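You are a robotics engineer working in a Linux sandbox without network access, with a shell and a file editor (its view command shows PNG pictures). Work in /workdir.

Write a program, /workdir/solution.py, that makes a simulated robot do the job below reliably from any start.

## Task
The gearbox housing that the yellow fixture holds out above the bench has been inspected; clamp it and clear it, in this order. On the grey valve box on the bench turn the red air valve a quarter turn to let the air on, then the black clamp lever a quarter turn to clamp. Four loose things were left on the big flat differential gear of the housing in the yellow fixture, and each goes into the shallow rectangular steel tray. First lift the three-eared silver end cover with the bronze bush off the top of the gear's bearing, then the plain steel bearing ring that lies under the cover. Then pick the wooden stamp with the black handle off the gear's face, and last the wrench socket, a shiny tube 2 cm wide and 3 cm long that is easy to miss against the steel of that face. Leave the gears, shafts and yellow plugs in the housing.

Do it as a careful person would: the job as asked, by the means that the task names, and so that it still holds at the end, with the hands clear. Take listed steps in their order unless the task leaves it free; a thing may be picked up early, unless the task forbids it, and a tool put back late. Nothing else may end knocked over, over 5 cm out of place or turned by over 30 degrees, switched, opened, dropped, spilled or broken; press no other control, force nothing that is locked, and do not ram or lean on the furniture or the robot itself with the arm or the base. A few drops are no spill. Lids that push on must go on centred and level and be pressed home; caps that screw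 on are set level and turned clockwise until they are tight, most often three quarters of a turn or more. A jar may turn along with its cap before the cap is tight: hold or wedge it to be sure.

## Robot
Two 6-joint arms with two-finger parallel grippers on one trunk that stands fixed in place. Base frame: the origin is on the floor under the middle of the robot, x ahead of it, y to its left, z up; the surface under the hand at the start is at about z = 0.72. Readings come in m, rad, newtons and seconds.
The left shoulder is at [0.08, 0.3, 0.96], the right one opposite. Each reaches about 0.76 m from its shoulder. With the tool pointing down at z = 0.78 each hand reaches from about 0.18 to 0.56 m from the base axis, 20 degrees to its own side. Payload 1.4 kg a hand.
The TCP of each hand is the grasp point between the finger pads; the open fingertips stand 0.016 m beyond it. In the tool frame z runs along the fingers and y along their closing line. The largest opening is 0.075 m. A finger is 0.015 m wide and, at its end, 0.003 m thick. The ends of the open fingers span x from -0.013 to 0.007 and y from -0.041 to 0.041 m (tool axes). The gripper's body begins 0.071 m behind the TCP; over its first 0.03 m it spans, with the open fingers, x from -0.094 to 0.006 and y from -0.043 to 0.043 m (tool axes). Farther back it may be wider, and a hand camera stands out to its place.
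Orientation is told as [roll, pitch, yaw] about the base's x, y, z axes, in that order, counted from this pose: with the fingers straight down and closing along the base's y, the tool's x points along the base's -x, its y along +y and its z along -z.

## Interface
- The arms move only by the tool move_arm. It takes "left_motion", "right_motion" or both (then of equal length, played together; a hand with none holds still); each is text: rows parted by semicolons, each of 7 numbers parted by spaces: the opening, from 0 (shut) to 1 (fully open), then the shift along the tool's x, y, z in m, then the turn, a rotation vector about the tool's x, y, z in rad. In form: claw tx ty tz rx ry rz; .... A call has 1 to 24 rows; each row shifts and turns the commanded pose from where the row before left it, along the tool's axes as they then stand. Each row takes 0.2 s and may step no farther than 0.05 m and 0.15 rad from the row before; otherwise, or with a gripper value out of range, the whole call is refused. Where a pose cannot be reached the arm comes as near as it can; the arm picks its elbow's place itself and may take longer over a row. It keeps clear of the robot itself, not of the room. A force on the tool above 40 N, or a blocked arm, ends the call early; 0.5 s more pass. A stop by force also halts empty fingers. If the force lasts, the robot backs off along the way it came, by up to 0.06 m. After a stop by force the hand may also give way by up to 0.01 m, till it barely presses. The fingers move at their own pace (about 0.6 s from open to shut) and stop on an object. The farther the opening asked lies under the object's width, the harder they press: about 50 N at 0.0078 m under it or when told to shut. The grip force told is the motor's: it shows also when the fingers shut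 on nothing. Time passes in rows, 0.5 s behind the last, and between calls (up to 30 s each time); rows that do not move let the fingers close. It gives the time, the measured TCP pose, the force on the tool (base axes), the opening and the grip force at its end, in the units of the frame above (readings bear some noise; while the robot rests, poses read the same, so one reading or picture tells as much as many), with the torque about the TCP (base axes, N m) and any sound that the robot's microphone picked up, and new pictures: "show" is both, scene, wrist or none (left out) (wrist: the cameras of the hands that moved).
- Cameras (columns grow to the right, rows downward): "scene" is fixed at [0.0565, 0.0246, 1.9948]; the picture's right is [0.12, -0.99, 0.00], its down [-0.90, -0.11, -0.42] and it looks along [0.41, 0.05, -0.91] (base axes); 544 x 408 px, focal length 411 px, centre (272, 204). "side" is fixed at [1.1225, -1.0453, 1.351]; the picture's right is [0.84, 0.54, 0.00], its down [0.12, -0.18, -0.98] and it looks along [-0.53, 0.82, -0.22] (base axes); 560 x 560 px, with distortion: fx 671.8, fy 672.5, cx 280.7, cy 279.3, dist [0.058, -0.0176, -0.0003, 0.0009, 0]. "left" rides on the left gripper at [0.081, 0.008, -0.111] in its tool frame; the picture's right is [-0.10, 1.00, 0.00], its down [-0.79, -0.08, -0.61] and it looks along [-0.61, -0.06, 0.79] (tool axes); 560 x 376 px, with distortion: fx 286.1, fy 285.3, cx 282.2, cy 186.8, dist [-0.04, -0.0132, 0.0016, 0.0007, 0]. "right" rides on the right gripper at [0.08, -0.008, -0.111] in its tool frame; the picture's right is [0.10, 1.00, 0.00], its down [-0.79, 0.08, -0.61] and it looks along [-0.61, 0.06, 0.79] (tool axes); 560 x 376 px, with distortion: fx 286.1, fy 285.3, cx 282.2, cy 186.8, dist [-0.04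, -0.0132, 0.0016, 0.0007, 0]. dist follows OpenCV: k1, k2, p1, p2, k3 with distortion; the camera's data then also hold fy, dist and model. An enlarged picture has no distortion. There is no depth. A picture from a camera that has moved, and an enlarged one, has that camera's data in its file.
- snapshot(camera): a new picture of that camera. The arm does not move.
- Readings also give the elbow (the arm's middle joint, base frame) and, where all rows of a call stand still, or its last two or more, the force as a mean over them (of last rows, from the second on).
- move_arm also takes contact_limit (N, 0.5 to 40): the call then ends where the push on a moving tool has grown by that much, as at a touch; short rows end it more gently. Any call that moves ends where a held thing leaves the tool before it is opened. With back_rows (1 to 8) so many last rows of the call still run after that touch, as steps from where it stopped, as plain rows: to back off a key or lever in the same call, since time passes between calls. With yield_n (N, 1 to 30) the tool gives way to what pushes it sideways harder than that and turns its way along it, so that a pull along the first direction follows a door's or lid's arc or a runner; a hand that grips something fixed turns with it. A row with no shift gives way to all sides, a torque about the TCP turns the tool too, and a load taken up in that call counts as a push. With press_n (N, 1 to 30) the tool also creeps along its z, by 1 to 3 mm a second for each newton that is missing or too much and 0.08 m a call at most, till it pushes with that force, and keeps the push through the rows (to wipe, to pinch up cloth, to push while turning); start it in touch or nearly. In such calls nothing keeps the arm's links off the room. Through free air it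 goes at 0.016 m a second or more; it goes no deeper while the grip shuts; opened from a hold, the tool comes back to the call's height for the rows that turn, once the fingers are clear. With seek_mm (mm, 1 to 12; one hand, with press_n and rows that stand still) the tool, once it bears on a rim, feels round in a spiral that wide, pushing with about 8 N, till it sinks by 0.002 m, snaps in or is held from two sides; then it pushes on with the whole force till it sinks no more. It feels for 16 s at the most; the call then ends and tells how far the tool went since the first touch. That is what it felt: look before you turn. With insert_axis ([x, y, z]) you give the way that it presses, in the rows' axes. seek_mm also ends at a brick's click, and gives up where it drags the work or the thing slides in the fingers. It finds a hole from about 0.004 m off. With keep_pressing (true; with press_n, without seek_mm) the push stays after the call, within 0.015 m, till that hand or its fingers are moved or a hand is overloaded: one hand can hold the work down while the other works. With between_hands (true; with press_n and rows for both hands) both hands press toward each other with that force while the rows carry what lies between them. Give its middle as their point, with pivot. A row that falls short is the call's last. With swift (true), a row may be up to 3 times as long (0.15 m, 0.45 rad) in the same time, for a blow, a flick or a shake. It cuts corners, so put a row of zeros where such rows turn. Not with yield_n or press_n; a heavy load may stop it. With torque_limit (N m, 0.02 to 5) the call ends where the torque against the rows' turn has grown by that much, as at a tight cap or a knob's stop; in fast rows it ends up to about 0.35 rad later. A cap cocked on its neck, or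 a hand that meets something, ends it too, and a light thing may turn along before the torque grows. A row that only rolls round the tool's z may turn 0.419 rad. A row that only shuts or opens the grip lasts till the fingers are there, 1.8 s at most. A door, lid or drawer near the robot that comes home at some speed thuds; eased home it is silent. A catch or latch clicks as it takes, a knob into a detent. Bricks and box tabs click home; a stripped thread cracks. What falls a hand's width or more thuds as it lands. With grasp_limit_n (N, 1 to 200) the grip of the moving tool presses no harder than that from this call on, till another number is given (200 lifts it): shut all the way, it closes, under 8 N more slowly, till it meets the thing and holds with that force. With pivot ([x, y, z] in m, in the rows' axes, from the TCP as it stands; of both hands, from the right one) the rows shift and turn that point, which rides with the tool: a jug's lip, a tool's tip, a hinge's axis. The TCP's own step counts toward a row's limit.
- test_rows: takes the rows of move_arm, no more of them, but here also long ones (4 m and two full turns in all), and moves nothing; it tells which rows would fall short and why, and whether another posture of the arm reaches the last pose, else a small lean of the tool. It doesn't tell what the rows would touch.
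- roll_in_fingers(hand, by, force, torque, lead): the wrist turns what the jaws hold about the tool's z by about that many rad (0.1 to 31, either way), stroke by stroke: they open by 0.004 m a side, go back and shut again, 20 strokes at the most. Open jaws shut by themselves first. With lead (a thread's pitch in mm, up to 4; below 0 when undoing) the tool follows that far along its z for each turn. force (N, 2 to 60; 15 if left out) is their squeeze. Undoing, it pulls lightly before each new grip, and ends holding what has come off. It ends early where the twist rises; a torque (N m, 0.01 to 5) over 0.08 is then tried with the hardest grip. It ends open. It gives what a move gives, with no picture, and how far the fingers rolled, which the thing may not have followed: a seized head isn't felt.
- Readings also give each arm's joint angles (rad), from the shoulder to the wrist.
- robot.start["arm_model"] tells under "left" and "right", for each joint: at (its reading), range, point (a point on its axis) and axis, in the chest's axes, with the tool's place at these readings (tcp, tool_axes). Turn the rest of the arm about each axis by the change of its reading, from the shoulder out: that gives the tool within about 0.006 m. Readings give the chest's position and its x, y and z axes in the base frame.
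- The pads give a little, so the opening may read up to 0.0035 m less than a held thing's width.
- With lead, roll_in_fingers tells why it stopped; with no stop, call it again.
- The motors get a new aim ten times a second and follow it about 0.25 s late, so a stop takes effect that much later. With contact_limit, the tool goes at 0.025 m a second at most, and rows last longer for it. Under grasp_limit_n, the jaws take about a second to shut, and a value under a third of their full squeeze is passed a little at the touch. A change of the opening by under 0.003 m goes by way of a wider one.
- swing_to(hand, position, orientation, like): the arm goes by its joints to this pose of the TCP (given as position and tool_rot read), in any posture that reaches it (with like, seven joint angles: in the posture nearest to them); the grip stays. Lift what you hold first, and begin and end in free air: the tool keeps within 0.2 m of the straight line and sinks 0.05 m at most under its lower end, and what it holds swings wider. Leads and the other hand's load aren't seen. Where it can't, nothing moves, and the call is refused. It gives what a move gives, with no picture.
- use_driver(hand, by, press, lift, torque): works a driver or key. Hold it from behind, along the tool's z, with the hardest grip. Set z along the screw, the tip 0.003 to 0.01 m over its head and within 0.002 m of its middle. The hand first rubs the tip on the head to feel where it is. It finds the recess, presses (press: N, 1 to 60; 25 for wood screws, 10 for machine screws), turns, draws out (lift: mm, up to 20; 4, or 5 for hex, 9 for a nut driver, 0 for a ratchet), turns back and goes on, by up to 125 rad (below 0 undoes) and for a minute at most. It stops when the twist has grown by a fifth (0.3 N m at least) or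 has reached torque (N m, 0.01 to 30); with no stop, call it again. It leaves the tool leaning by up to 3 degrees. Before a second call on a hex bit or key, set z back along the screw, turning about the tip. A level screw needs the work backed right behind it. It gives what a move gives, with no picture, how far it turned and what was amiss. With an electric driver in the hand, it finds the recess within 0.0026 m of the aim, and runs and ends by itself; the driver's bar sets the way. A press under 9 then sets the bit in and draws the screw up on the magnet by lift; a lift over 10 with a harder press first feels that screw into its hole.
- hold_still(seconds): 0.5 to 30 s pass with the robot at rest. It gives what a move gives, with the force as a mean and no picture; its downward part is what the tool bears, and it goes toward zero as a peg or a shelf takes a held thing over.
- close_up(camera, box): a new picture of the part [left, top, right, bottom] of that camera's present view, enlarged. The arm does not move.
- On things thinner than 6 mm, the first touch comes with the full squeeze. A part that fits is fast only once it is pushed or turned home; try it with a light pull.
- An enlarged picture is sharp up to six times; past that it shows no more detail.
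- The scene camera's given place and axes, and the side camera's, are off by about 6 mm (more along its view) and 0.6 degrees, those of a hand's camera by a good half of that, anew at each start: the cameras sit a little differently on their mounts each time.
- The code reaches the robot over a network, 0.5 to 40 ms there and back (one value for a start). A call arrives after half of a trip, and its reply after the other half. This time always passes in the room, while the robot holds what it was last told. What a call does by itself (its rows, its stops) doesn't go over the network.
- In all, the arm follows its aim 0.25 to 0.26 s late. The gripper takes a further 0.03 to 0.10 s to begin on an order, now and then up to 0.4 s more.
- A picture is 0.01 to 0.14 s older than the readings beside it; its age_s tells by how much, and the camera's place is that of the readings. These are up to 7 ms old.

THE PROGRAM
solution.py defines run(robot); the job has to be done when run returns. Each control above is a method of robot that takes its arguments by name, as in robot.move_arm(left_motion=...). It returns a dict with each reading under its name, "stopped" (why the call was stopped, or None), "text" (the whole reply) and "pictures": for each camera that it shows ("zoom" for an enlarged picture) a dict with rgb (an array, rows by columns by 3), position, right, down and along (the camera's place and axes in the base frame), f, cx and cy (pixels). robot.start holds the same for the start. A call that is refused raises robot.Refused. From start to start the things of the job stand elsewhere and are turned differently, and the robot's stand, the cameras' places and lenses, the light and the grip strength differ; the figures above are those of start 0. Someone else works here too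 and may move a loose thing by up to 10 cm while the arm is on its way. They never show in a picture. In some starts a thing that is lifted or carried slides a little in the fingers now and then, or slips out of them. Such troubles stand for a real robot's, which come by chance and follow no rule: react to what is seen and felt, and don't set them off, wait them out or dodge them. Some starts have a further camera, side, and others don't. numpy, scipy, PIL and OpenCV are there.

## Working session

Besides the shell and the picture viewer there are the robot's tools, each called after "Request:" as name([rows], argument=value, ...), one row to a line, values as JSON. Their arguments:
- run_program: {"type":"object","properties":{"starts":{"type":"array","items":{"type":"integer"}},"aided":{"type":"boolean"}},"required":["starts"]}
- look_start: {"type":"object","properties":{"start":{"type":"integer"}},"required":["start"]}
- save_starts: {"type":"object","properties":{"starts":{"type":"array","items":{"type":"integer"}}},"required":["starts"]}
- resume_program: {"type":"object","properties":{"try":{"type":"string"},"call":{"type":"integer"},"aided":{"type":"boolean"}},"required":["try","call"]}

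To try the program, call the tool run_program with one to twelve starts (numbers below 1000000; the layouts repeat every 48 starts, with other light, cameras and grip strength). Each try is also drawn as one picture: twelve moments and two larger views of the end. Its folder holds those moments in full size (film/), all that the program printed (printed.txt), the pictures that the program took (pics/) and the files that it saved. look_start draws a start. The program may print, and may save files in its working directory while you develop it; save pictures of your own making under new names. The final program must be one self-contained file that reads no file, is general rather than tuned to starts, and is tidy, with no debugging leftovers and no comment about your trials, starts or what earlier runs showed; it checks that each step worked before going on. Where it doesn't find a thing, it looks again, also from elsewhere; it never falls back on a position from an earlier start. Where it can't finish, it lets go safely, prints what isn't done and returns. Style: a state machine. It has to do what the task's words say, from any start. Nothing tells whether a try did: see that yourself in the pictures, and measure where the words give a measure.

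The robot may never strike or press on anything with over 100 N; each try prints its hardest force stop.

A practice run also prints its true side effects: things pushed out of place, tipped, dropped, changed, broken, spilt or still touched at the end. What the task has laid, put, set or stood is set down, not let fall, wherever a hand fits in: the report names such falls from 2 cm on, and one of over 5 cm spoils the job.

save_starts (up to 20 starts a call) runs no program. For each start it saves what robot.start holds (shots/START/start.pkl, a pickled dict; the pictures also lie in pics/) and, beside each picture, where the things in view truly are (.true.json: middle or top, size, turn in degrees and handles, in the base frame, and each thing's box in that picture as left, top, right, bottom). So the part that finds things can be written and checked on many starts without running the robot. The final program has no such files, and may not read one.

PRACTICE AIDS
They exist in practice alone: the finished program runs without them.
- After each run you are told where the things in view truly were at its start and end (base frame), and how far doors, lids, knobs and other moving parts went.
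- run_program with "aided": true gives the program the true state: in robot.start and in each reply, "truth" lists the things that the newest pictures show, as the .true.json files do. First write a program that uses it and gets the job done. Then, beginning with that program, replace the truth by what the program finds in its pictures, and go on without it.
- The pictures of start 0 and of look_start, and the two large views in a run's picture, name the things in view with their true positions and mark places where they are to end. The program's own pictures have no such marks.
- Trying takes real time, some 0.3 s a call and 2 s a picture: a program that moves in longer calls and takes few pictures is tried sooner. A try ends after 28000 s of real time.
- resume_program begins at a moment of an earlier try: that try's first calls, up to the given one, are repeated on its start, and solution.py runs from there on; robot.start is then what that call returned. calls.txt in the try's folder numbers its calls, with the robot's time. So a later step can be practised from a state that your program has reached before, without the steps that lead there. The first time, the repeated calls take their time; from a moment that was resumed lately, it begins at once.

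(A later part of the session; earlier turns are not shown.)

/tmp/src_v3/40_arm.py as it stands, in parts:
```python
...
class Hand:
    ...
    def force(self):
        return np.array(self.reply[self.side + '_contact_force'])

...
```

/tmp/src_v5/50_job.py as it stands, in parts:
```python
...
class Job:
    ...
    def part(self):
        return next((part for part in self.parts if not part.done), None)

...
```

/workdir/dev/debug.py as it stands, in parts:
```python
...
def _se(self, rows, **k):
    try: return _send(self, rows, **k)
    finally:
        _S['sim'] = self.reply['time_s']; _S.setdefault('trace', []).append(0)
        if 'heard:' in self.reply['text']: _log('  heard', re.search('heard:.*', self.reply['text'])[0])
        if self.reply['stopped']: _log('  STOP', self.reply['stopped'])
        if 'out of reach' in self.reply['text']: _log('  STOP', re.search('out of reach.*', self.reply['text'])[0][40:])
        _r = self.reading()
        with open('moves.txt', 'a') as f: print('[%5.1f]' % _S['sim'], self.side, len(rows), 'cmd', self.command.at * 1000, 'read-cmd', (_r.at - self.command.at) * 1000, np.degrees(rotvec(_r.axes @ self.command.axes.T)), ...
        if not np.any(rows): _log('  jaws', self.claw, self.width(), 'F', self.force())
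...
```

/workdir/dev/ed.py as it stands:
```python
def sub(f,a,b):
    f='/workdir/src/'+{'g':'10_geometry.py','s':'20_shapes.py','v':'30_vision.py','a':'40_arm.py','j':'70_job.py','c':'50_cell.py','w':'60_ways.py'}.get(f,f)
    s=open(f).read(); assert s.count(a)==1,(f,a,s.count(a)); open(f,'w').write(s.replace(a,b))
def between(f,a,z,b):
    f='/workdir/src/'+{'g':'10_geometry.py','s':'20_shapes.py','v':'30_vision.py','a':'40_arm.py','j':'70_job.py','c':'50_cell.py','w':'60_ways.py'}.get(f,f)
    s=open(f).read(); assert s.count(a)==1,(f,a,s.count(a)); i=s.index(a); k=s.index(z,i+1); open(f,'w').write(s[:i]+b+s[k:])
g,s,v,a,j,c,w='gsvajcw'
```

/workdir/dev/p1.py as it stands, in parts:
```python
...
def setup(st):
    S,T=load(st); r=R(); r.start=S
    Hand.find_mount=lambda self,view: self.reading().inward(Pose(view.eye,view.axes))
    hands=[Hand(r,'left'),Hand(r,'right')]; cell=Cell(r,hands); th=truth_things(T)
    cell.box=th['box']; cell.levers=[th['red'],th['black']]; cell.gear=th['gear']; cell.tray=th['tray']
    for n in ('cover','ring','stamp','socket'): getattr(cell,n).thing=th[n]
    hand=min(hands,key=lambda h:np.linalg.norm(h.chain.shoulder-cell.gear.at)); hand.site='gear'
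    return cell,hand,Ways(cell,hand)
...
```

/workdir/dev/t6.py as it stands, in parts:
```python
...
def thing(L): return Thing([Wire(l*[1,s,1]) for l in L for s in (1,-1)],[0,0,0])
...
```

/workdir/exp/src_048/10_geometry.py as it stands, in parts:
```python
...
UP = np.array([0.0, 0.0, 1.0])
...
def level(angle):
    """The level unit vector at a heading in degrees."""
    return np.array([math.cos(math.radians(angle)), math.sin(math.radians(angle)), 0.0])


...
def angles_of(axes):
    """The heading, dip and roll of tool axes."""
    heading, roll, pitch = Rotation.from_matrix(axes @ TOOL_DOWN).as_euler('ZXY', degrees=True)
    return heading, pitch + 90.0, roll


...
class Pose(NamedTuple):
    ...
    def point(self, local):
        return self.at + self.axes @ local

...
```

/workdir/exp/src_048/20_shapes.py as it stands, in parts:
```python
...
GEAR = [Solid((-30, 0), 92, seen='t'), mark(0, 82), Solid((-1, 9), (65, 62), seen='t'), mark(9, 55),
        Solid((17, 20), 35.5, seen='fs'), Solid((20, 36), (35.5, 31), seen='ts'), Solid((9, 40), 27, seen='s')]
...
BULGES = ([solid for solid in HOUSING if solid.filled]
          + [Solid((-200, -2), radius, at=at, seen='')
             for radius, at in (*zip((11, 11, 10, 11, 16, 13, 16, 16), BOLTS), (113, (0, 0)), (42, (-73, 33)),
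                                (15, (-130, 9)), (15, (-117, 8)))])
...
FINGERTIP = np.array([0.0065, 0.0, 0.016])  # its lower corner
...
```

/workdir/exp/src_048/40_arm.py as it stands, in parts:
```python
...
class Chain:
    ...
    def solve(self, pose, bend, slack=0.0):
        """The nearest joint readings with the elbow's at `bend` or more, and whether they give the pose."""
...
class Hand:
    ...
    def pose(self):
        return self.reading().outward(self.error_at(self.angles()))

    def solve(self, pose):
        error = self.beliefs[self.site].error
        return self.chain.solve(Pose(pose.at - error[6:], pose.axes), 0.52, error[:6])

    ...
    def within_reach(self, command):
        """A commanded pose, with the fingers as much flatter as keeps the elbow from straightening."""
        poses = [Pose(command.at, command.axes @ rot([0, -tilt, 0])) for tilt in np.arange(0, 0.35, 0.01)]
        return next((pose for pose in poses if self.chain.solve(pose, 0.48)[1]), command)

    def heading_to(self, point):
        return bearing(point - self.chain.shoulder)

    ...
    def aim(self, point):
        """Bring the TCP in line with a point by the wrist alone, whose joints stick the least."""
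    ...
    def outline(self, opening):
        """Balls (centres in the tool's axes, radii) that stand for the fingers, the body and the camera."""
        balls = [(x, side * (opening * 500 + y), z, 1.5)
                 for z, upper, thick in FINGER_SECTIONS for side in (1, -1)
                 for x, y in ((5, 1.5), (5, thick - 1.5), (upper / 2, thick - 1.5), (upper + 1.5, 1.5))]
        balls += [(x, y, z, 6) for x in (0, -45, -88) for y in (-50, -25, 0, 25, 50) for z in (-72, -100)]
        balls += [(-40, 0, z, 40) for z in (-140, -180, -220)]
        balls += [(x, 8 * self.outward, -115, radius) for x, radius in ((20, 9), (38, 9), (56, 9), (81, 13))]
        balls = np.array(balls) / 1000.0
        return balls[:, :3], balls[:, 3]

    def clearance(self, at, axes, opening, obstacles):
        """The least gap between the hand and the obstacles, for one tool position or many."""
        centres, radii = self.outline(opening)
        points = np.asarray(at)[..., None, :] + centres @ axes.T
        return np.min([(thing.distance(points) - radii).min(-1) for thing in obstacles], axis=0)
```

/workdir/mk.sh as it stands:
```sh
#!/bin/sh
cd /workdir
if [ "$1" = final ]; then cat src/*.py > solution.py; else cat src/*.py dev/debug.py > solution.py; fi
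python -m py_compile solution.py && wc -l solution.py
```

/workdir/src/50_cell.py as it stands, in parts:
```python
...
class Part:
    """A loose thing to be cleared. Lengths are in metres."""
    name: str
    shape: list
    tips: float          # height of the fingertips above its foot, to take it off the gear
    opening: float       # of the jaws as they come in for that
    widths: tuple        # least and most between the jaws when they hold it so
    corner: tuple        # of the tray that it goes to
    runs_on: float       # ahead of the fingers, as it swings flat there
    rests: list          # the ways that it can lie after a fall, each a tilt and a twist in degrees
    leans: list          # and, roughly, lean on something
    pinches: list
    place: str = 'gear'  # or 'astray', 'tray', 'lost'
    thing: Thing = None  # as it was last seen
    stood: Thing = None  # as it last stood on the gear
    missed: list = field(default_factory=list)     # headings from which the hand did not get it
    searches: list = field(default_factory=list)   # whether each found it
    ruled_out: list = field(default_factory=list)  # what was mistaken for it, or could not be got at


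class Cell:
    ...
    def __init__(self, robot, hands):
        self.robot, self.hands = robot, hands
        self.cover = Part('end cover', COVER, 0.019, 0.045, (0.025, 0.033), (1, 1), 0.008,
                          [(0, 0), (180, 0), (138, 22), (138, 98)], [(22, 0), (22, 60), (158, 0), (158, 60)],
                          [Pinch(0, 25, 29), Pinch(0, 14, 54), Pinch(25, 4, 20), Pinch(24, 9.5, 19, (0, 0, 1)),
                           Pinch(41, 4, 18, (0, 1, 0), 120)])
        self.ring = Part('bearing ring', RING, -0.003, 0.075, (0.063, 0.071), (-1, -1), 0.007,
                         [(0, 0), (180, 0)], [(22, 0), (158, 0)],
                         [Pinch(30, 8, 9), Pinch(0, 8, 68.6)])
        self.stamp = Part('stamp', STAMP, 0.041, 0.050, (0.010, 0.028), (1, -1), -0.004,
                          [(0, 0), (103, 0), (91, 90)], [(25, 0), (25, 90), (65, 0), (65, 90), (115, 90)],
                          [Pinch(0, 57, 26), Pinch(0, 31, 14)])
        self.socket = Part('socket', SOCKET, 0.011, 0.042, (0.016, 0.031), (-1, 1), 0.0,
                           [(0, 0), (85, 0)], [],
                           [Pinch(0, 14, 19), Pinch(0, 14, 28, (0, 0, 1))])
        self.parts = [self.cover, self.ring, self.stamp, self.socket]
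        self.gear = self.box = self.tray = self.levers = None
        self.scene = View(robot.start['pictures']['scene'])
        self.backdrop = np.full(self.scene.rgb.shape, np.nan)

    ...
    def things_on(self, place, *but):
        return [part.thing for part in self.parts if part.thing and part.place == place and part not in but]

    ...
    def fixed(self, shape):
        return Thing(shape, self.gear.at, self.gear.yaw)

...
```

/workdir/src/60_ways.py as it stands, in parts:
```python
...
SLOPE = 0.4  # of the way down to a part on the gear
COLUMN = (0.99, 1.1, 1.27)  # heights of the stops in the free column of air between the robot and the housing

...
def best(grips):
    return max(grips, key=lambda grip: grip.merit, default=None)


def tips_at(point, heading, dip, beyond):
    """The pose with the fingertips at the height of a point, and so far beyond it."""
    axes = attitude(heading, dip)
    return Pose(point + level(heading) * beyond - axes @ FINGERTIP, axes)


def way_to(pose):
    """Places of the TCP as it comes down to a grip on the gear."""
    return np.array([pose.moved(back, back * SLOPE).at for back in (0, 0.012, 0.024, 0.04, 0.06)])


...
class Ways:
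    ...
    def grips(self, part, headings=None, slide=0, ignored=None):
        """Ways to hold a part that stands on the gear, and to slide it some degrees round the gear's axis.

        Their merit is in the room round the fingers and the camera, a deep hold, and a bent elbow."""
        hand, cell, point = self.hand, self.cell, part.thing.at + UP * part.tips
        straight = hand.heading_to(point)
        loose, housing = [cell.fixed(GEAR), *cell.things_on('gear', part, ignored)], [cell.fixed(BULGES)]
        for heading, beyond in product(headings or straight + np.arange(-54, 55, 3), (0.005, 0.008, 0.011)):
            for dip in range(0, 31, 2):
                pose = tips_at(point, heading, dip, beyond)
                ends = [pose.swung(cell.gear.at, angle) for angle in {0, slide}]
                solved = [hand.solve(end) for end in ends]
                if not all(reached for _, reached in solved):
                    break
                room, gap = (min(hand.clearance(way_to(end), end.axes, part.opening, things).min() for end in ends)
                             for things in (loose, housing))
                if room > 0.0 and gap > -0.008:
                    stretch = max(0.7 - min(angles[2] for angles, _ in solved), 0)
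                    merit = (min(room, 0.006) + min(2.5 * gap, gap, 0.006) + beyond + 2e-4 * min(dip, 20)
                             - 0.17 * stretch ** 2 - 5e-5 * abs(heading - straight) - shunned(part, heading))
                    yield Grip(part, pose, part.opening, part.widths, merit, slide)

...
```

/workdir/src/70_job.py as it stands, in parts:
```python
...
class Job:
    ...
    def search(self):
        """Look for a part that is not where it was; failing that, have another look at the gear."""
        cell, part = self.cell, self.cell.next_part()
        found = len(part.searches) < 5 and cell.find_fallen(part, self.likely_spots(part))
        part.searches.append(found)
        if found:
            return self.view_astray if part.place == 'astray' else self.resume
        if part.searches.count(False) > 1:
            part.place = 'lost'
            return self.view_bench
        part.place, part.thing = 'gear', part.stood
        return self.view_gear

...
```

```bash
cd /workdir; cp -r src exp/src_051; cd dev; export PYTHONPATH=.:$PYTHONPATH; cat lib.py | head -20; python - <<'E'
from ed import *
sub(a,"""        balls += [(x, 8 * self.outward, -115, radius) for x, radius in ((20, 9), (38, 9), (56, 9), (81, 13))]
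""","""        balls += [(x, 9 * self.outward, -121, radius) for x, radius in ((20, 8), (38, 8), (56, 8), (88, 10))]
        balls += [(x, y * self.outward, z, 2) for x, z in ((100, -123), (89, -109), (86, -134)) for y in (1, 9, 17)]
""")
E
cd ..; ./mk.sh final; cd dev; cat > r10.py <<'E'
from p1 import *
import sys
errs={'3009':np.r_[np.radians([0,-.8,-.3,-4.4,-.3,-1.2]),-.022,.001,.001],'zero':np.zeros(9),'half':np.r_[np.radians([0,-.8,-.3,-4.4,-.3,-1.2]),-.022,.001,.001]/2,'sag':np.r_[np.radians([0,0,0,4,0,0]),-.005,0,0]}
def info(g,cell,hand):
    if not g: return 'none'.ljust(44)
    h,d,_=angles_of(g.pose.axes); p=g.pose
    gap=hand.clearance(way_to(p),p.axes,g.opening,[cell.fixed(BULGES)]).min(); room=hand.clearance(way_to(p),p.axes,g.opening,[cell.fixed(GEAR),*cell.things_on('gear',g.part,cell.stamp if g.part is cell.ring else None)]).min()
    return 'h%+3.0f d%2.0f b%2.0f gap%5.1f room%5.1f q%.2f m%5.1f'%(h-hand.heading_to(g.part.thing.at),d,1000*(p.point(FINGERTIP)-g.part.thing.at)@level(h),gap*1000,room*1000,hand.solve(p)[0][2],g.merit*1000)
for st in map(int,sys.argv[1:]):
  for k,e in errs.items():
    cell,hand,w=setup(st); hand.beliefs['gear'].error=e
    out=[info(best(w.grips(cell.cover)),cell,hand)]; cell.cover.place='tray'
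    out+=[info(best(w.grips(cell.ring,ignored=cell.stamp)),cell,hand)]
    print('%2d %-5s'%(st,k),' | '.join(out),flush=True)
E
time python r10.py 33 4 19
```

```text
import glob as _g
for _f in sorted(_g.glob('/workdir/src/*.py')): exec(compile(open(_f).read(),_f,'exec'))
from util import load,loadpic,sheet
import glob,time,pickle,json
np.set_printoptions(suppress=True,linewidth=200,precision=4)
def draw(view,pairs,s=1,flip=False,col=(255,0,0),im=None,txt=None):
    if im is None: im=cv2.resize(view.rgb,None,fx=s,fy=s,interpolation=cv2.INTER_CUBIC) if s!=1 else view.rgb.copy()
    if pairs is not None and len(pairs):
      for u,v in np.rint((view.pixels(pairs[:,0])+0.5)*s-0.5).astype(int):
        if 0<=u<im.shape[1] and 0<=v<im.shape[0]: im[v,u]=col; im[v,max(u-1,0)]=col
    if flip: im=im[::-1,::-1].copy()
    if txt: cv2.putText(im,txt,(4,16),0,0.5,(255,255,0),1,cv2.LINE_AA)
    return im
def truth_things(T):
    g=np.array(T['bearing outer ring']['centre']); yaw=T['bearing outer ring']['yaw']+90
    gear=Thing(GEAR+HOUSING,[g[0],g[1],FACE_Z],yaw)
    foot=lambda n:[*T[n]['centre'][:2],T[n]['foot_top_z'][0]]
    return dict(gear=gear,ring=Thing(RING,foot('bearing outer ring')),cover=Thing(COVER,foot('bearing end cover')),
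      stamp=Thing(STAMP,foot('inspection stamp'),T['inspection stamp']['yaw']),socket=Thing(SOCKET,foot('socket')),
      tray=Thing(TRAY,foot('steel drip tray'),T['steel drip tray']['yaw']),box=Thing(VALVE_BOX,T['red air valve']['pivot'],yaw),
1618 solution.py
33 3009  h -6 d 2 b11 gap -3.7 room  9.7 q0.61 m  6.4 | h -9 d 8 b 8 gap  4.5 room  7.3 q0.70 m 19.7
33 zero  h -9 d 6 b11 gap  4.2 room 14.6 q0.58 m 19.3 | h -9 d12 b11 gap  5.2 room  7.6 q0.66 m 23.9
33 half  h -9 d 4 b 8 gap  1.4 room 11.9 q0.63 m 14.9 | h -9 d10 b11 gap  3.7 room  7.5 q0.66 m 22.0
33 sag   h -9 d 6 b 8 gap  5.6 room 14.0 q0.54 m 16.0 | h -9 d10 b11 gap  3.7 room  7.5 q0.73 m 22.3
 4 3009  h +9 d 4 b 5 gap  0.4 room 12.3 q0.55 m  7.8 | h-12 d 8 b11 gap  2.0 room  7.4 q0.67 m 19.8
 4 zero  h-15 d 6 b 8 gap  6.0 room 14.1 q0.58 m 17.8 | h-15 d12 b11 gap  5.5 room  7.6 q0.62 m 23.1
 4 half  h-12 d 4 b11 gap -0.1 room 12.3 q0.59 m 14.7 | h-15 d10 b 8 gap  6.5 room  7.4 q0.67 m 21.1
 4 sag   h-12 d 4 b11 gap -0.1 room 12.3 q0.67 m 16.7 | h-15 d10 b11 gap  3.5 room  7.5 q0.70 m 21.8
19 3009  h +0 d 8 b11 gap  6.9 room 18.3 q0.54 m 20.5 | h -0 d14 b 5 gap  5.7 room  7.2 q0.68 m 19.5
19 zero  h -0 d10 b11 gap 12.4 room 19.2 q0.68 m 24.9 | h-21 d14 b11 gap  3.5 room  7.8 q0.70 m 22.3
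19 half  h +0 d 8 b11 gap  6.9 room 18.3 q0.70 m 24.6 | h -0 d16 b 8 gap  4.4 room  7.6 q0.62 m 20.6
19 sag   h +0 d 8 b11 gap  6.9 room 18.3 q0.76 m 24.6 | h -0 d16 b 8 gap  4.4 room  7.6 q0.69 m 21.6
real	1m35.451s
user	1m35.557s
sys	0m0.144s
```

```bash
cd /workdir/dev; cat > r11.py <<'E'
from p1 import *
import sys
e=np.r_[np.radians([0,-.8,-.3,-4.4,-.3,-1.2]),-.022,.001,.001]
for st in map(int,sys.argv[1:]):
    cell,hand,w=setup(st); hand.beliefs['gear'].error=e; part=cell.cover; rows=[]
    for up in (0,.003):
      point=part.thing.at+UP*(part.tips+up); s=hand.heading_to(point)
      for h,b,d in product(range(-21,22,3),(.005,.008,.011),range(0,11,1)):
        p=tips_at(point,s+h,d,b); q,ok=hand.chain.solve(Pose(p.at-e[6:],p.axes),0.35,e[:6])
        if ok: rows.append((up,b,q[2],1000*hand.clearance(way_to(p),p.axes,.045,[cell.fixed(BULGES)]).min(),h,d))
    for up in (0,.003):
      for b in (.005,.008,.011):
        print(st,'up',up,'b',b,' | '.join('q>%.2f: '%l+('gap %4.1f h%+3d d%d'%max([r[3:] for r in rows if r[:2]==(up,b) and r[2]>l],default=(-99,0,0))) for l in (.4,.46,.52,.6)))
E
python r11.py 33 4
```

```text
33 up 0 b 0.005 q>0.40: gap  1.6 h -9 d4 | q>0.46: gap  1.6 h -9 d4 | q>0.52: gap -0.8 h -9 d3 | q>0.60: gap -2.2 h -6 d3
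33 up 0 b 0.008 q>0.40: gap  1.4 h -9 d4 | q>0.46: gap -0.8 h -9 d3 | q>0.52: gap -0.8 h -9 d3 | q>0.60: gap -3.1 h -9 d2
33 up 0 b 0.011 q>0.40: gap -3.1 h -6 d3 | q>0.46: gap -3.1 h -6 d3 | q>0.52: gap -3.7 h -6 d2 | q>0.60: gap -3.7 h -6 d2
33 up 0.003 b 0.005 q>0.40: gap  4.5 h -9 d4 | q>0.46: gap  2.2 h -9 d3 | q>0.52: gap  2.2 h -9 d3 | q>0.60: gap -0.1 h -9 d2
33 up 0.003 b 0.008 q>0.40: gap  0.8 h -9 d3 | q>0.46: gap  0.8 h -9 d3 | q>0.52: gap -1.5 h -9 d2 | q>0.60: gap -2.9 h -6 d2
33 up 0.003 b 0.011 q>0.40: gap -1.6 h -9 d3 | q>0.46: gap -3.3 h -6 d2 | q>0.52: gap -3.3 h -6 d2 | q>0.60: gap -4.6 h -6 d1
4 up 0 b 0.005 q>0.40: gap  2.0 h +9 d5 | q>0.46: gap  1.5 h-12 d4 | q>0.52: gap  0.4 h +9 d4 | q>0.60: gap -0.9 h +9 d3
4 up 0 b 0.008 q>0.40: gap  0.7 h-12 d4 | q>0.46: gap -0.5 h +9 d4 | q>0.52: gap -0.8 h-12 d3 | q>0.60: gap -3.1 h +9 d2
4 up 0 b 0.011 q>0.40: gap -1.6 h +9 d4 | q>0.46: gap -2.3 h +9 d3 | q>0.52: gap -2.3 h +9 d3 | q>0.60: gap -3.5 h +9 d2
4 up 0.003 b 0.005 q>0.40: gap  2.2 h-15 d3 | q>0.46: gap  2.2 h-15 d3 | q>0.52: gap  1.2 h-12 d3 | q>0.60: gap -0.1 h-12 d2
4 up 0.003 b 0.008 q>0.40: gap  0.3 h-15 d3 | q>0.46: gap  0.3 h-12 d3 | q>0.52: gap -0.6 h-12 d2 | q>0.60: gap -1.6 h +9 d2
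4 up 0.003 b 0.011 q>0.40: gap -0.8 h-12 d3 | q>0.46: gap -1.9 h +9 d3 | q>0.52: gap -2.7 h +9 d2 | q>0.60: gap -3.9 h +9 d1
```

```bash
cd /workdir/dev; cat > r12.py <<'E'
import re,glob,sys,numpy as np,collections
rows=collections.defaultdict(list)
for d in sorted(glob.glob('../runs/04[0-8]_start*')+glob.glob('../runs/05*_start*')):
    try: L=open(d+'/log.txt').read().split('\n')
    except: continue
    for i,l in enumerate(L):
        if 'STATE close_in' in l:
            name=l.split('close_in')[1].split('real')[0].strip(); pg=L[i-1]
            if name not in pg: continue
            j=i+1; w=None; aim=None
            while j<len(L) and 'STATE' not in L[j]:
                m=re.search(r'jaws 0.0 (\S+)',L[j]); 
                if m: w=float(m[1])*1000
                a=re.search(r'aim .* to \[(.*?)\]',L[j])
                if a: aim=a[1]
                j+=1
            k=j+1; ws=[]; lost=''
            while k<len(L) and 'STATE check_laid' not in L[k]:
                m=re.search(r' w (\S+) elbow',L[k])
                if m: ws.append(float(m[1]))
                if 'TROUBLE' in L[k]: lost=L[k][:70]; break
                k+=1
            if w is not None: rows[name].append((round(w,1),d[8:],aim,ws[:5],lost))
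for n,r in rows.items():
    r.sort(); print(n,len(r),np.percentile([x[0] for x in r],[0,5,25,50,75,95,100]))
    for x in r[:6]+[x for x in r[6:] if x[4]]: print('   ',x)
E
python r12.py
```

```text
end cover 74 [27.1 28.6 28.8 28.9 29.  29.1 29.2]
    (27.1, '051_start3009', '2.2 3.6 2. ', [], '[240.3] TROUBLE the left arm stopped in row 5 (left hand): the held th')
    (28.6, '041_start68', ' 4.4 -0.5 -5.5', [28.6, 28.6, 28.6, 28.6, 28.6], '')
    (28.6, '043_start52', ' 4.   0.4 -4. ', [28.6, 28.6, 28.6, 28.6], '[131.2] TROUBLE the left arm stopped in row 24 (left hand): the held t')
    (28.6, '045_start11', ' 1.  -0.5 -0.9', [0.1, 0.1, 0.1, 45.2, 45.2], '')
    (28.6, '046_start25', ' 1.2 -0.9 -1.4', [28.6, 28.6, 28.6, 28.6, 28.6], '')
    (28.6, '050_start3002', '-1.6  0.3 -1.3', [28.6, 28.6, 28.6, 28.6, 28.9], '')
    (28.7, '044_start13', '-2.9  0.6  0.1', [0.0, 74.8, 74.8], '[131.9] TROUBLE the end cover is not where it was')
    (28.8, '042_start17', '-2.1 -0.2 -0.6', [0.2, 75.0, 75.0], '[ 72.9] TROUBLE there is no room to take up the end cover')
    (28.8, '044_start11', '-0.2  0.1 -1.3', [0.0, 0.0, 0.0, 75.0, 75.0], '[139.2] TROUBLE the end cover is not where it was')
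    (28.8, '044_start40', '-1.2  0.5 -0.3', [0.0, 0.0, 0.0, 74.8, 74.8], '[138.6] TROUBLE the end cover is not where it was')
    (28.9, '041_start67', ' 1.1 -0.5 -0.5', [28.9, 28.9, 28.9, 28.9, 28.7], '[169.1] TROUBLE the way is beyond the reach of the right arm')
    (28.9, '042_start14', ' 6.6 -1.3 -1.3', [0.0, 75.0, 75.0], '[113.4] TROUBLE the end cover is not where it was')
    (28.9, '043_start64', '-0.7  0.6 -1.2', [28.9, 28.9, 28.9, 28.9, 28.9], '[133.2] TROUBLE the left hand does not recognise what is before it')
    (28.9, '044_start36', '-1.8  0.7 -0.5', [0.1, 0.1, 0.1, 75.2, 75.2], '[185.7] TROUBLE the end cover is not where it was')
    (29.1, '042_start11', '-3.1 -0.4 -0.2', [0.1, 0.1, 0.1, 75.1, 75.1], '[299.6] TROUBLE there is no room to take up the end cover')
    (29.2, '042_start10', '-0.9  0.3 -0.7', [29.2, 29.2, 29.2], '[ 58.6] TROUBLE the left arm stopped in row 24 (left hand): the held t')
bearing ring 71 [64.9  65.3  65.75 67.3  67.8  68.15 68.5 ]
    (64.9, '045_start36', '-0.7 -0.1  1.3', [0.0, 75.1, 75.1, 33.2, 33.2], '')
    (65.1, '051_start3015', '0.8 0.  1.3', [65.1, 65.1], '[256.7] TROUBLE the left arm stopped in row 24 (left hand): the held t')
    (65.2, '041_start50', '-0.9  0.5  0.9', [65.2, 65.2, 65.2, 65.1, 65.1], '')
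    (65.3, '042_start36', '-2.5 -0.  -0.6', [0.0, 74.7, 74.7, 32.7, 32.7], '')
    (65.3, '044_start36', '-1.6 -0.6  3.9', [0.0, 74.7, 74.7, 32.8, 32.8], '')
    (65.3, '046_start26', '-1.7  0.3  2.3', [65.3, 65.3], '[199.5] TROUBLE the left arm stopped in row 24 (left hand): the held t')
    (66.2, '041_start67', ' 0.5  0.4 -0.9', [67.1, 65.4, 65.4, 65.4, 65.4], '[365.0] TROUBLE the right arm stopped in row 1 (right hand): the force')
    (67.3, '044_start40', '-0.4  1.4  0.5', [0.0, 0.0, 0.0, 74.9, 74.9], '[739.4] TROUBLE the bearing ring is not where it was')
    (67.5, '044_start11', '-2.2 -0.1  2.7', [0.2, 75.4], '[740.7] TROUBLE the left hand does not recognise what is before it')
    (67.6, '042_start17', '-1.1  0.7  0.9', [0.2, 0.2, 75.3, 75.3, 33.1], '[217.1] TROUBLE the bearing ring is not where it was')
    (68.3, '042_start10', ' 2.4 -1.8 -0.6', [0.0, 0.0, 75.0, 75.0, 32.9], '[242.8] TROUBLE the fingers did not get the bearing ring')
stamp 70 [22.    22.3   22.5   22.6   22.775 22.955 23.1  ]
    (22.0, '044_start17', '-2.2  1.2 -0.1', [0.0, 0.0, 0.0, 50.4, 50.4], '')
    (22.1, '050_start3007', '-2.8  0.9 -0.5', [22.1, 21.9, 21.9, 21.9, 21.9], '')
    (22.2, '041_start131', '-3.5  0.1  2.2', [22.2, 22.2, 22.4, 22.4, 22.4], '')
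    (22.3, '040_start8', '-1.3  0.8  0.3', [22.3, 22.5, 22.5, 22.5, 22.5], '')
    (22.3, '044_start11', '-1.3  0.   1.1', [0.0, 75.2], '[881.2] TROUBLE the left hand does not recognise what is before it')
    (22.3, '050_start3003', '-1.4  0.1 -0.7', [22.3, 22.3, 22.2, 22.2, 22.2], '')
    (22.7, '044_start19', '-0.5 -0.  -0.2', [0.0, 75.1, 75.1, 50.0, 50.0], '[317.5] TROUBLE the stamp is not where it was')
    (22.8, '042_start13', '-1.   0.2 -0.5', [0.0, 0.0, 0.0, 50.3, 50.3], '[416.1] TROUBLE the way is beyond the reach of the left arm')
    (22.9, '042_start17', ' 0.6 -0.3 -1.2', [0.0, 0.0, 0.0, 0.0, 75.0], '[511.6] TROUBLE there is no room to take up the stamp')
    (22.9, '042_start36', ' 0.4 -0.3  0.2', [0.1, 0.1, 75.1, 75.1], '[500.6] TROUBLE there is no room to take up the stamp')
socket 72 [ 0.  19.7 19.9 20.1 22.4 22.8 22.9]
    (0.0, '042_start17', ' 2.7 -1.4 -0.4', [0.0, 42.3, 75.1], '')
    (17.9, '045_start19', '-0.9 -0.7 -1.4', [0.0, 0.0, 0.0, 42.0, 42.0], '')
    (19.6, '050_start3004', '-1.5  0.6  0.5', [19.6, 19.5, 19.5, 19.5, 19.5], '')
    (19.7, '042_start36', '-1.9 -0.   0.8', [0.1, 74.9, 74.9, 42.8, 42.8], '')
    (19.7, '051_start3010', '-0.6  1.6  0. ', [19.7, 19.7, 19.7, 19.7, 19.7], '')
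    (19.8, '041_start93', '-3.3  0.1  1.3', [19.8, 19.8, 19.5, 19.5, 19.5], '')
    (19.8, '042_start13', '-2.6  1.  -0.5', [19.8, 19.8, 19.8, 19.8, 19.8], '[416.1] TROUBLE the way is beyond the reach of the left arm')
    (20.1, '042_start17', ' 0.8 -1.  -2.2', [0.1, 75.0, 75.0, 42.9, 42.9], '[782.3] TROUBLE the fingers did not get the socket')
    (22.7, '042_start11', '-0.9  0.2  0.4', [0.0, 74.7], '[1385.5] TROUBLE the left hand cannot get over that part of the bench')
    (22.8, '044_start11', '-1.6 -0.1 -0.4', [0.2, 0.2, 0.2, 74.6], '[1036.6] TROUBLE the left hand does not recognise what is before it')
    (22.8, '045_start36', '-0.9 -0.2 -0.7', [0.0, 0.0, 0.0, 75.1, 75.1], '[693.2] TROUBLE there is no room to take up the socket')
```

```bash
cd /workdir/dev; cat > r13.py <<'E'
import re,glob,sys,numpy as np,collections
rows=[]
for d in sorted(glob.glob('../runs/04[01678]_start*')+glob.glob('../runs/043_start*')+glob.glob('../runs/05*_start*')):
    try: L=open(d+'/log.txt').read().split('\n')
    except: continue
    for i,l in enumerate(L):
        if 'seek bearing outer ring' in l: at=np.array(re.search(r'at \[(.*?)\]',l)[1].split(),float)
        if 'STATE close_in bearing' in l:
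            pg=L[i-1]
            if 'bearing ring' not in pg: continue
            m=re.search(r'\[([^\]]*)\] heading (\S+) dip (\S+)',pg); p=np.array(m[1].split(),float); h,dp=np.radians([float(m[2]),float(m[3])])
            u=np.array([np.cos(h),np.sin(h),0]); 
            j=i+1; w=None; aim=None
            while j<len(L) and 'STATE' not in L[j]:
                m=re.search(r'jaws 0.0 (\S+)',L[j]); 
                if m: w=float(m[1])*1000
                a=re.search(r'aim .* to \[(.*?)\]',L[j])
                if a: aim=np.array(a[1].split(),float)
                j+=1
            k=j+1; ws=[]; lost=''
            while k<len(L) and 'STATE check_laid' not in L[k]:
                m=re.search(r' w (\S+) elbow',L[k])
                if m: ws.append(float(m[1]))
                if 'TROUBLE' in L[k]: lost=L[k][:70]; break
                k+=1
            if w is not None: rows.append((round(w,1),d[8:],'dip %2.0f'%np.degrees(dp),'beyond %4.1f'%((p-aim-at)@u+16*np.cos(dp)-6.5*np.sin(dp)),'dz %4.1f'%-aim[2],ws[:8:2],lost))
rows.sort()
for x in rows: print(*x)
E
python r13.py
```

```text
65.1 051_start3015 dip 24 beyond  8.4 dz -1.3 [65.1] [256.7] TROUBLE the left arm stopped in row 24 (left hand): the held t
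65.2 041_start50 dip 14 beyond 11.9 dz -0.9 [65.2, 65.2, 65.1, 65.1] 
65.3 046_start26 dip 18 beyond 12.1 dz -2.3 [65.3] [199.5] TROUBLE the left arm stopped in row 24 (left hand): the held t
65.3 051_start3012 dip 24 beyond  9.8 dz  0.2 [65.3, 65.3, 65.3, 65.3] 
65.4 043_start62 dip 14 beyond  4.3 dz  1.1 [65.4, 65.3, 65.3, 65.3] 
65.4 043_start64 dip 12 beyond  4.9 dz  2.8 [65.4, 65.4, 65.1, 65.2] 
65.4 050_start3004 dip 22 beyond 14.4 dz -3.2 [65.4, 65.0, 65.0, 65.4] 
65.4 051_start3013 dip 22 beyond  9.7 dz  2.2 [65.4, 65.4, 65.4, 65.4] 
65.5 041_start93 dip 10 beyond 10.2 dz -0.4 [65.5, 65.1, 65.0, 65.0] 
65.5 046_start21 dip 14 beyond  3.3 dz  1.0 [65.5, 65.1, 65.5, 65.5] 
65.5 050_start3007 dip 12 beyond  9.6 dz  0.5 [65.5, 65.5, 65.5, 65.5] 
65.6 041_start68 dip 12 beyond  6.1 dz -1.1 [65.6, 65.6, 65.6, 65.6] 
65.6 046_start25 dip 14 beyond  7.4 dz -1.5 [65.6, 65.6, 65.6, 65.6] 
65.6 048_start42 dip 14 beyond 11.5 dz -0.2 [65.6, 65.6, 65.6, 65.6] 
65.7 051_start3011 dip 16 beyond 11.6 dz  0.5 [65.7, 65.7, 65.7, 65.7] 
66.0 046_start31 dip 14 beyond  4.6 dz -0.1 [65.9, 65.9, 65.2, 65.2] 
66.0 047_start37 dip 24 beyond 10.1 dz  0.0 [66.0, 66.0, 66.0, 66.2] 
66.0 048_start39 dip 26 beyond 11.6 dz -3.0 [66.0, 65.8, 65.8, 65.8] 
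66.1 041_start115 dip 14 beyond  6.8 dz  0.1 [66.1, 66.1, 66.1, 66.1] 
66.2 040_start116 dip 10 beyond  8.3 dz  0.9 [66.2, 66.2, 66.2, 66.2] 
66.2 041_start67 dip 16 beyond  6.3 dz  0.9 [67.1, 65.4, 65.4, 65.4] [365.0] TROUBLE the right arm stopped in row 1 (right hand): the force
66.2 043_start52 dip  8 beyond  7.3 dz -4.2 [66.2, 66.2, 65.5, 65.5] 
66.3 047_start52 dip  8 beyond  5.7 dz -0.8 [66.3, 66.3, 66.3, 66.3] 
66.7 040_start8 dip 26 beyond 10.8 dz -1.3 [66.7, 66.7, 66.6, 66.6] 
66.7 047_start10 dip 12 beyond 14.7 dz -0.6 [66.7, 66.7, 66.7, 66.8] 
66.8 051_start3008 dip 10 beyond 12.1 dz -1.5 [66.8, 66.8, 66.8, 66.7] 
67.0 046_start23 dip 12 beyond 14.9 dz -2.6 [67.0, 67.0, 67.0, 67.0] 
67.2 043_start103 dip 22 beyond  9.5 dz -3.2 [67.2, 67.2, 67.2, 67.2] 
67.3 047_start26 dip 12 beyond 11.3 dz  0.4 [67.3, 67.3, 65.2, 65.2] 
67.3 048_start41 dip 12 beyond 13.0 dz -1.8 [67.3, 67.3, 67.3, 67.7] 
67.3 051_start3014 dip 12 beyond 14.5 dz -1.7 [67.3, 66.0, 65.9, 65.2] 
67.4 047_start259 dip 18 beyond  9.9 dz  1.1 [67.4, 66.8, 66.4, 66.4] 
67.4 048_start44 dip 12 beyond 15.3 dz -3.5 [67.4, 67.3, 67.3, 67.5] 
67.5 043_start211 dip 18 beyond  6.0 dz  1.0 [67.5, 67.5, 67.5, 67.5] 
67.5 046_start27 dip 14 beyond 11.3 dz  1.3 [67.5, 67.5, 67.5, 67.4] 
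67.6 048_start43 dip 12 beyond  8.4 dz  2.0 [67.6, 67.6, 67.6, 67.6] 
67.6 050_start3002 dip 10 beyond 10.8 dz -0.3 [66.1, 66.2, 66.1, 66.1] 
67.6 051_start3010 dip 22 beyond 10.6 dz  1.4 [67.6, 67.6, 67.6, 67.6] 
67.7 050_start3001 dip  4 beyond  8.1 dz  2.0 [67.7, 67.6, 67.6, 67.6] 
67.7 050_start3005 dip 12 beyond 13.2 dz  0.4 [67.7, 67.7, 67.7, 67.8] 
67.8 040_start61 dip 22 beyond  9.8 dz  1.5 [67.8, 67.8, 67.8, 67.8] 
67.8 041_start131 dip  2 beyond  6.8 dz  0.9 [67.8, 67.8, 67.8, 67.8] 
67.8 046_start24 dip 10 beyond  9.1 dz  0.4 [67.8, 67.8, 67.8, 67.8] 
67.8 048_start38 dip 12 beyond  9.5 dz -0.6 [67.8, 67.8, 67.8, 68.7] 
67.8 050_start3003 dip 12 beyond 10.3 dz  0.0 [67.8, 67.8, 67.8, 67.8] 
67.9 040_start131 dip  2 beyond  7.5 dz  0.1 [67.9, 67.9, 67.9, 67.9] 
67.9 048_start47 dip 12 beyond 12.9 dz  1.3 [67.9, 67.9, 67.9, 75.0] 
68.0 046_start29 dip 12 beyond  8.3 dz  0.4 [68.0, 68.0, 68.0, 68.0] 
68.1 043_start163 dip 18 beyond  8.6 dz  2.3 [68.1, 68.1, 68.1, 68.1] 
68.1 048_start46 dip  8 beyond  9.8 dz  2.0 [68.1, 68.1, 68.1, 68.6] 
68.1 050_start3006 dip  8 beyond  4.1 dz  0.3 [68.1, 68.1, 68.1, 68.7] 
68.2 050_start3000 dip 12 beyond  9.1 dz  0.2 [68.2, 68.2, 68.2, 68.2] 
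68.4 040_start55 dip  6 beyond  6.3 dz  0.2 [68.4, 68.4, 68.3, 68.3] 
68.5 047_start32 dip 10 beyond  8.6 dz -0.5 [68.5, 68.5, 68.5, 68.8] 
```

```bash
cd /workdir/dev; sed -e 's/seek bearing outer ring/seek bearing end cover/; s/close_in bearing/close_in end/; s/bearing ring/end cover/; s/rows.sort()/rows.sort(key=lambda r:float(r[3].split()[1]))/; s/in rows: print/in rows[:12]: print/' r13.py > r14.py; python r14.py
```

```text
27.1 051_start3009 dip  2 beyond  3.7 dz -2.0 [] [240.3] TROUBLE the left arm stopped in row 5 (left hand): the held th
28.7 047_start52 dip  4 beyond  4.9 dz  3.8 [28.7, 28.7, 28.7, 28.7] 
28.7 046_start31 dip  6 beyond  5.1 dz  0.7 [28.7, 28.7, 28.7, 28.8] 
28.6 043_start52 dip  4 beyond  5.5 dz  4.0 [28.6, 28.6] [131.2] TROUBLE the left arm stopped in row 24 (left hand): the held t
28.9 041_start93 dip  6 beyond  6.9 dz  3.7 [28.9, 28.9, 28.9, 28.9] 
28.6 041_start68 dip  6 beyond  8.9 dz  5.5 [28.6, 28.6, 28.6, 28.6] 
28.9 050_start3001 dip  8 beyond  9.2 dz  2.2 [28.9, 28.9, 28.9, 28.9] 
28.8 041_start50 dip  8 beyond  9.5 dz  2.1 [28.8, 28.8, 28.8, 28.8] 
28.9 046_start26 dip 12 beyond  9.7 dz  2.1 [28.9, 28.9, 28.9, 28.9] 
28.9 043_start62 dip  6 beyond 10.1 dz  4.6 [28.9, 28.9, 28.9, 28.9] 
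28.9 050_start3007 dip  8 beyond 10.9 dz  2.3 [28.9, 28.9, 28.9, 28.9] 
28.9 046_start21 dip  6 beyond 11.2 dz  2.3 [28.9, 28.9, 28.9, 28.9] 
```

```bash
cd /workdir/dev; export PYTHONPATH=.:$PYTHONPATH; python - <<'E'
from ed import *
sub(w,"""COLUMN = (""","""HOLDS = ((0.011, 0.0), (0.008, 0.0015), (0.005, 0.003))  # fingertips beyond a part's middle, and above their best height
COLUMN = (""")
sub(w,"""        for heading, beyond in product(headings or straight + np.arange(-54, 55, 3), (0.005, 0.008, 0.011)):
            for dip in range(0, 31, 2):
                pose = tips_at(point, heading, dip, beyond)
""","""        for heading, (beyond, above) in product(headings or straight + np.arange(-54, 55, 3), HOLDS):
            for dip in range(0, 31, 2):
                pose = tips_at(point + UP * above, heading, dip, beyond)
""")
sub(w,"min(2.5 * gap, gap, 0.006)","min(3 * gap - 0.004, gap, 0.006)")
sub(w,"0.17 * stretch ** 2","0.12 * stretch ** 2")
sub(a,"pose.axes), 0.52, error[:6])","pose.axes), 0.49, error[:6])")
sub(a,"self.chain.solve(pose, 0.48)[1]","self.chain.solve(pose, 0.44)[1]")
sub(c,"(0.025, 0.033), (1, 1)","(0.028, 0.033), (1, 1)")
sub(c,"'astray', 'tray', 'lost'","'astray', 'tray'")
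sub(j,"""            part.place = 'lost'
            return self.view_bench
""","""            return self.give_up
""")
E
sed -i 's/^HOLDS = .*/HOLDS = ((0.011, 0.0), (0.008, 0.0015), (0.005, 0.003))  # of the fingertips: past the middle of a part, and raised/' ../src/60_ways.py; python r10.py 33 4 19
```

```text
33 3009  h -9 d 2 b 5 gap -0.1 room 12.4 q0.63 m  6.1 | h -9 d 8 b 8 gap  4.5 room  8.0 q0.69 m 19.7
33 zero  h -9 d 6 b11 gap  4.2 room 14.6 q0.58 m 20.1 | h -9 d12 b11 gap  5.2 room  7.6 q0.66 m 24.0
33 half  h -9 d 4 b 8 gap  2.4 room 13.3 q0.61 m 15.7 | h -9 d10 b11 gap  3.7 room  7.5 q0.66 m 22.1
33 sag   h -9 d 4 b 8 gap  2.4 room 13.3 q0.68 m 16.7 | h -9 d12 b11 gap  5.2 room  7.6 q0.58 m 22.4
 4 3009  h-12 d 2 b 5 gap -0.1 room 12.2 q0.63 m  6.0 | h-12 d 8 b11 gap  2.0 room  7.4 q0.67 m 19.8
 4 zero  h-15 d 6 b 8 gap  7.0 room 15.5 q0.55 m 17.8 | h-15 d12 b11 gap  5.5 room  7.6 q0.62 m 23.4
 4 half  h-15 d 4 b 5 gap  4.5 room 14.7 q0.59 m 14.0 | h-15 d10 b11 gap  3.5 room  7.5 q0.62 m 21.0
 4 sag   h-15 d 4 b 8 gap  1.9 room 13.4 q0.65 m 15.4 | h-15 d10 b11 gap  3.5 room  7.5 q0.70 m 21.8
19 3009  h +0 d 8 b11 gap  6.9 room 18.3 q0.54 m 21.7 | h -0 d14 b 5 gap  5.7 room  8.5 q0.65 m 19.2
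19 zero  h -0 d10 b11 gap 12.4 room 19.2 q0.68 m 24.9 | h-21 d14 b11 gap  3.5 room  7.8 q0.70 m 22.3
19 half  h +0 d 8 b11 gap  6.9 room 18.3 q0.70 m 24.6 | h -0 d16 b 8 gap  4.4 room  8.2 q0.60 m 20.5
19 sag   h +0 d 8 b11 gap  6.9 room 18.3 q0.76 m 24.6 | h-21 d14 b11 gap  3.5 room  7.8 q0.63 m 21.7
```

```bash
cd /workdir/dev; export PYTHONPATH=.:$PYTHONPATH; python - <<'E'
from ed import *
sub(w,"for dip in range(0, 31, 2):","for dip in (*range(1, 6), *range(6, 31, 2)):")
sub('../dev/debug.py',"'F', self.force(), 'w %.1f'","'F', self.force(), 'T', self.reply[self.side + '_torque'], 'w %.1f'")
E
cd ..; ./mk.sh
```

```text
1778 solution.py
```

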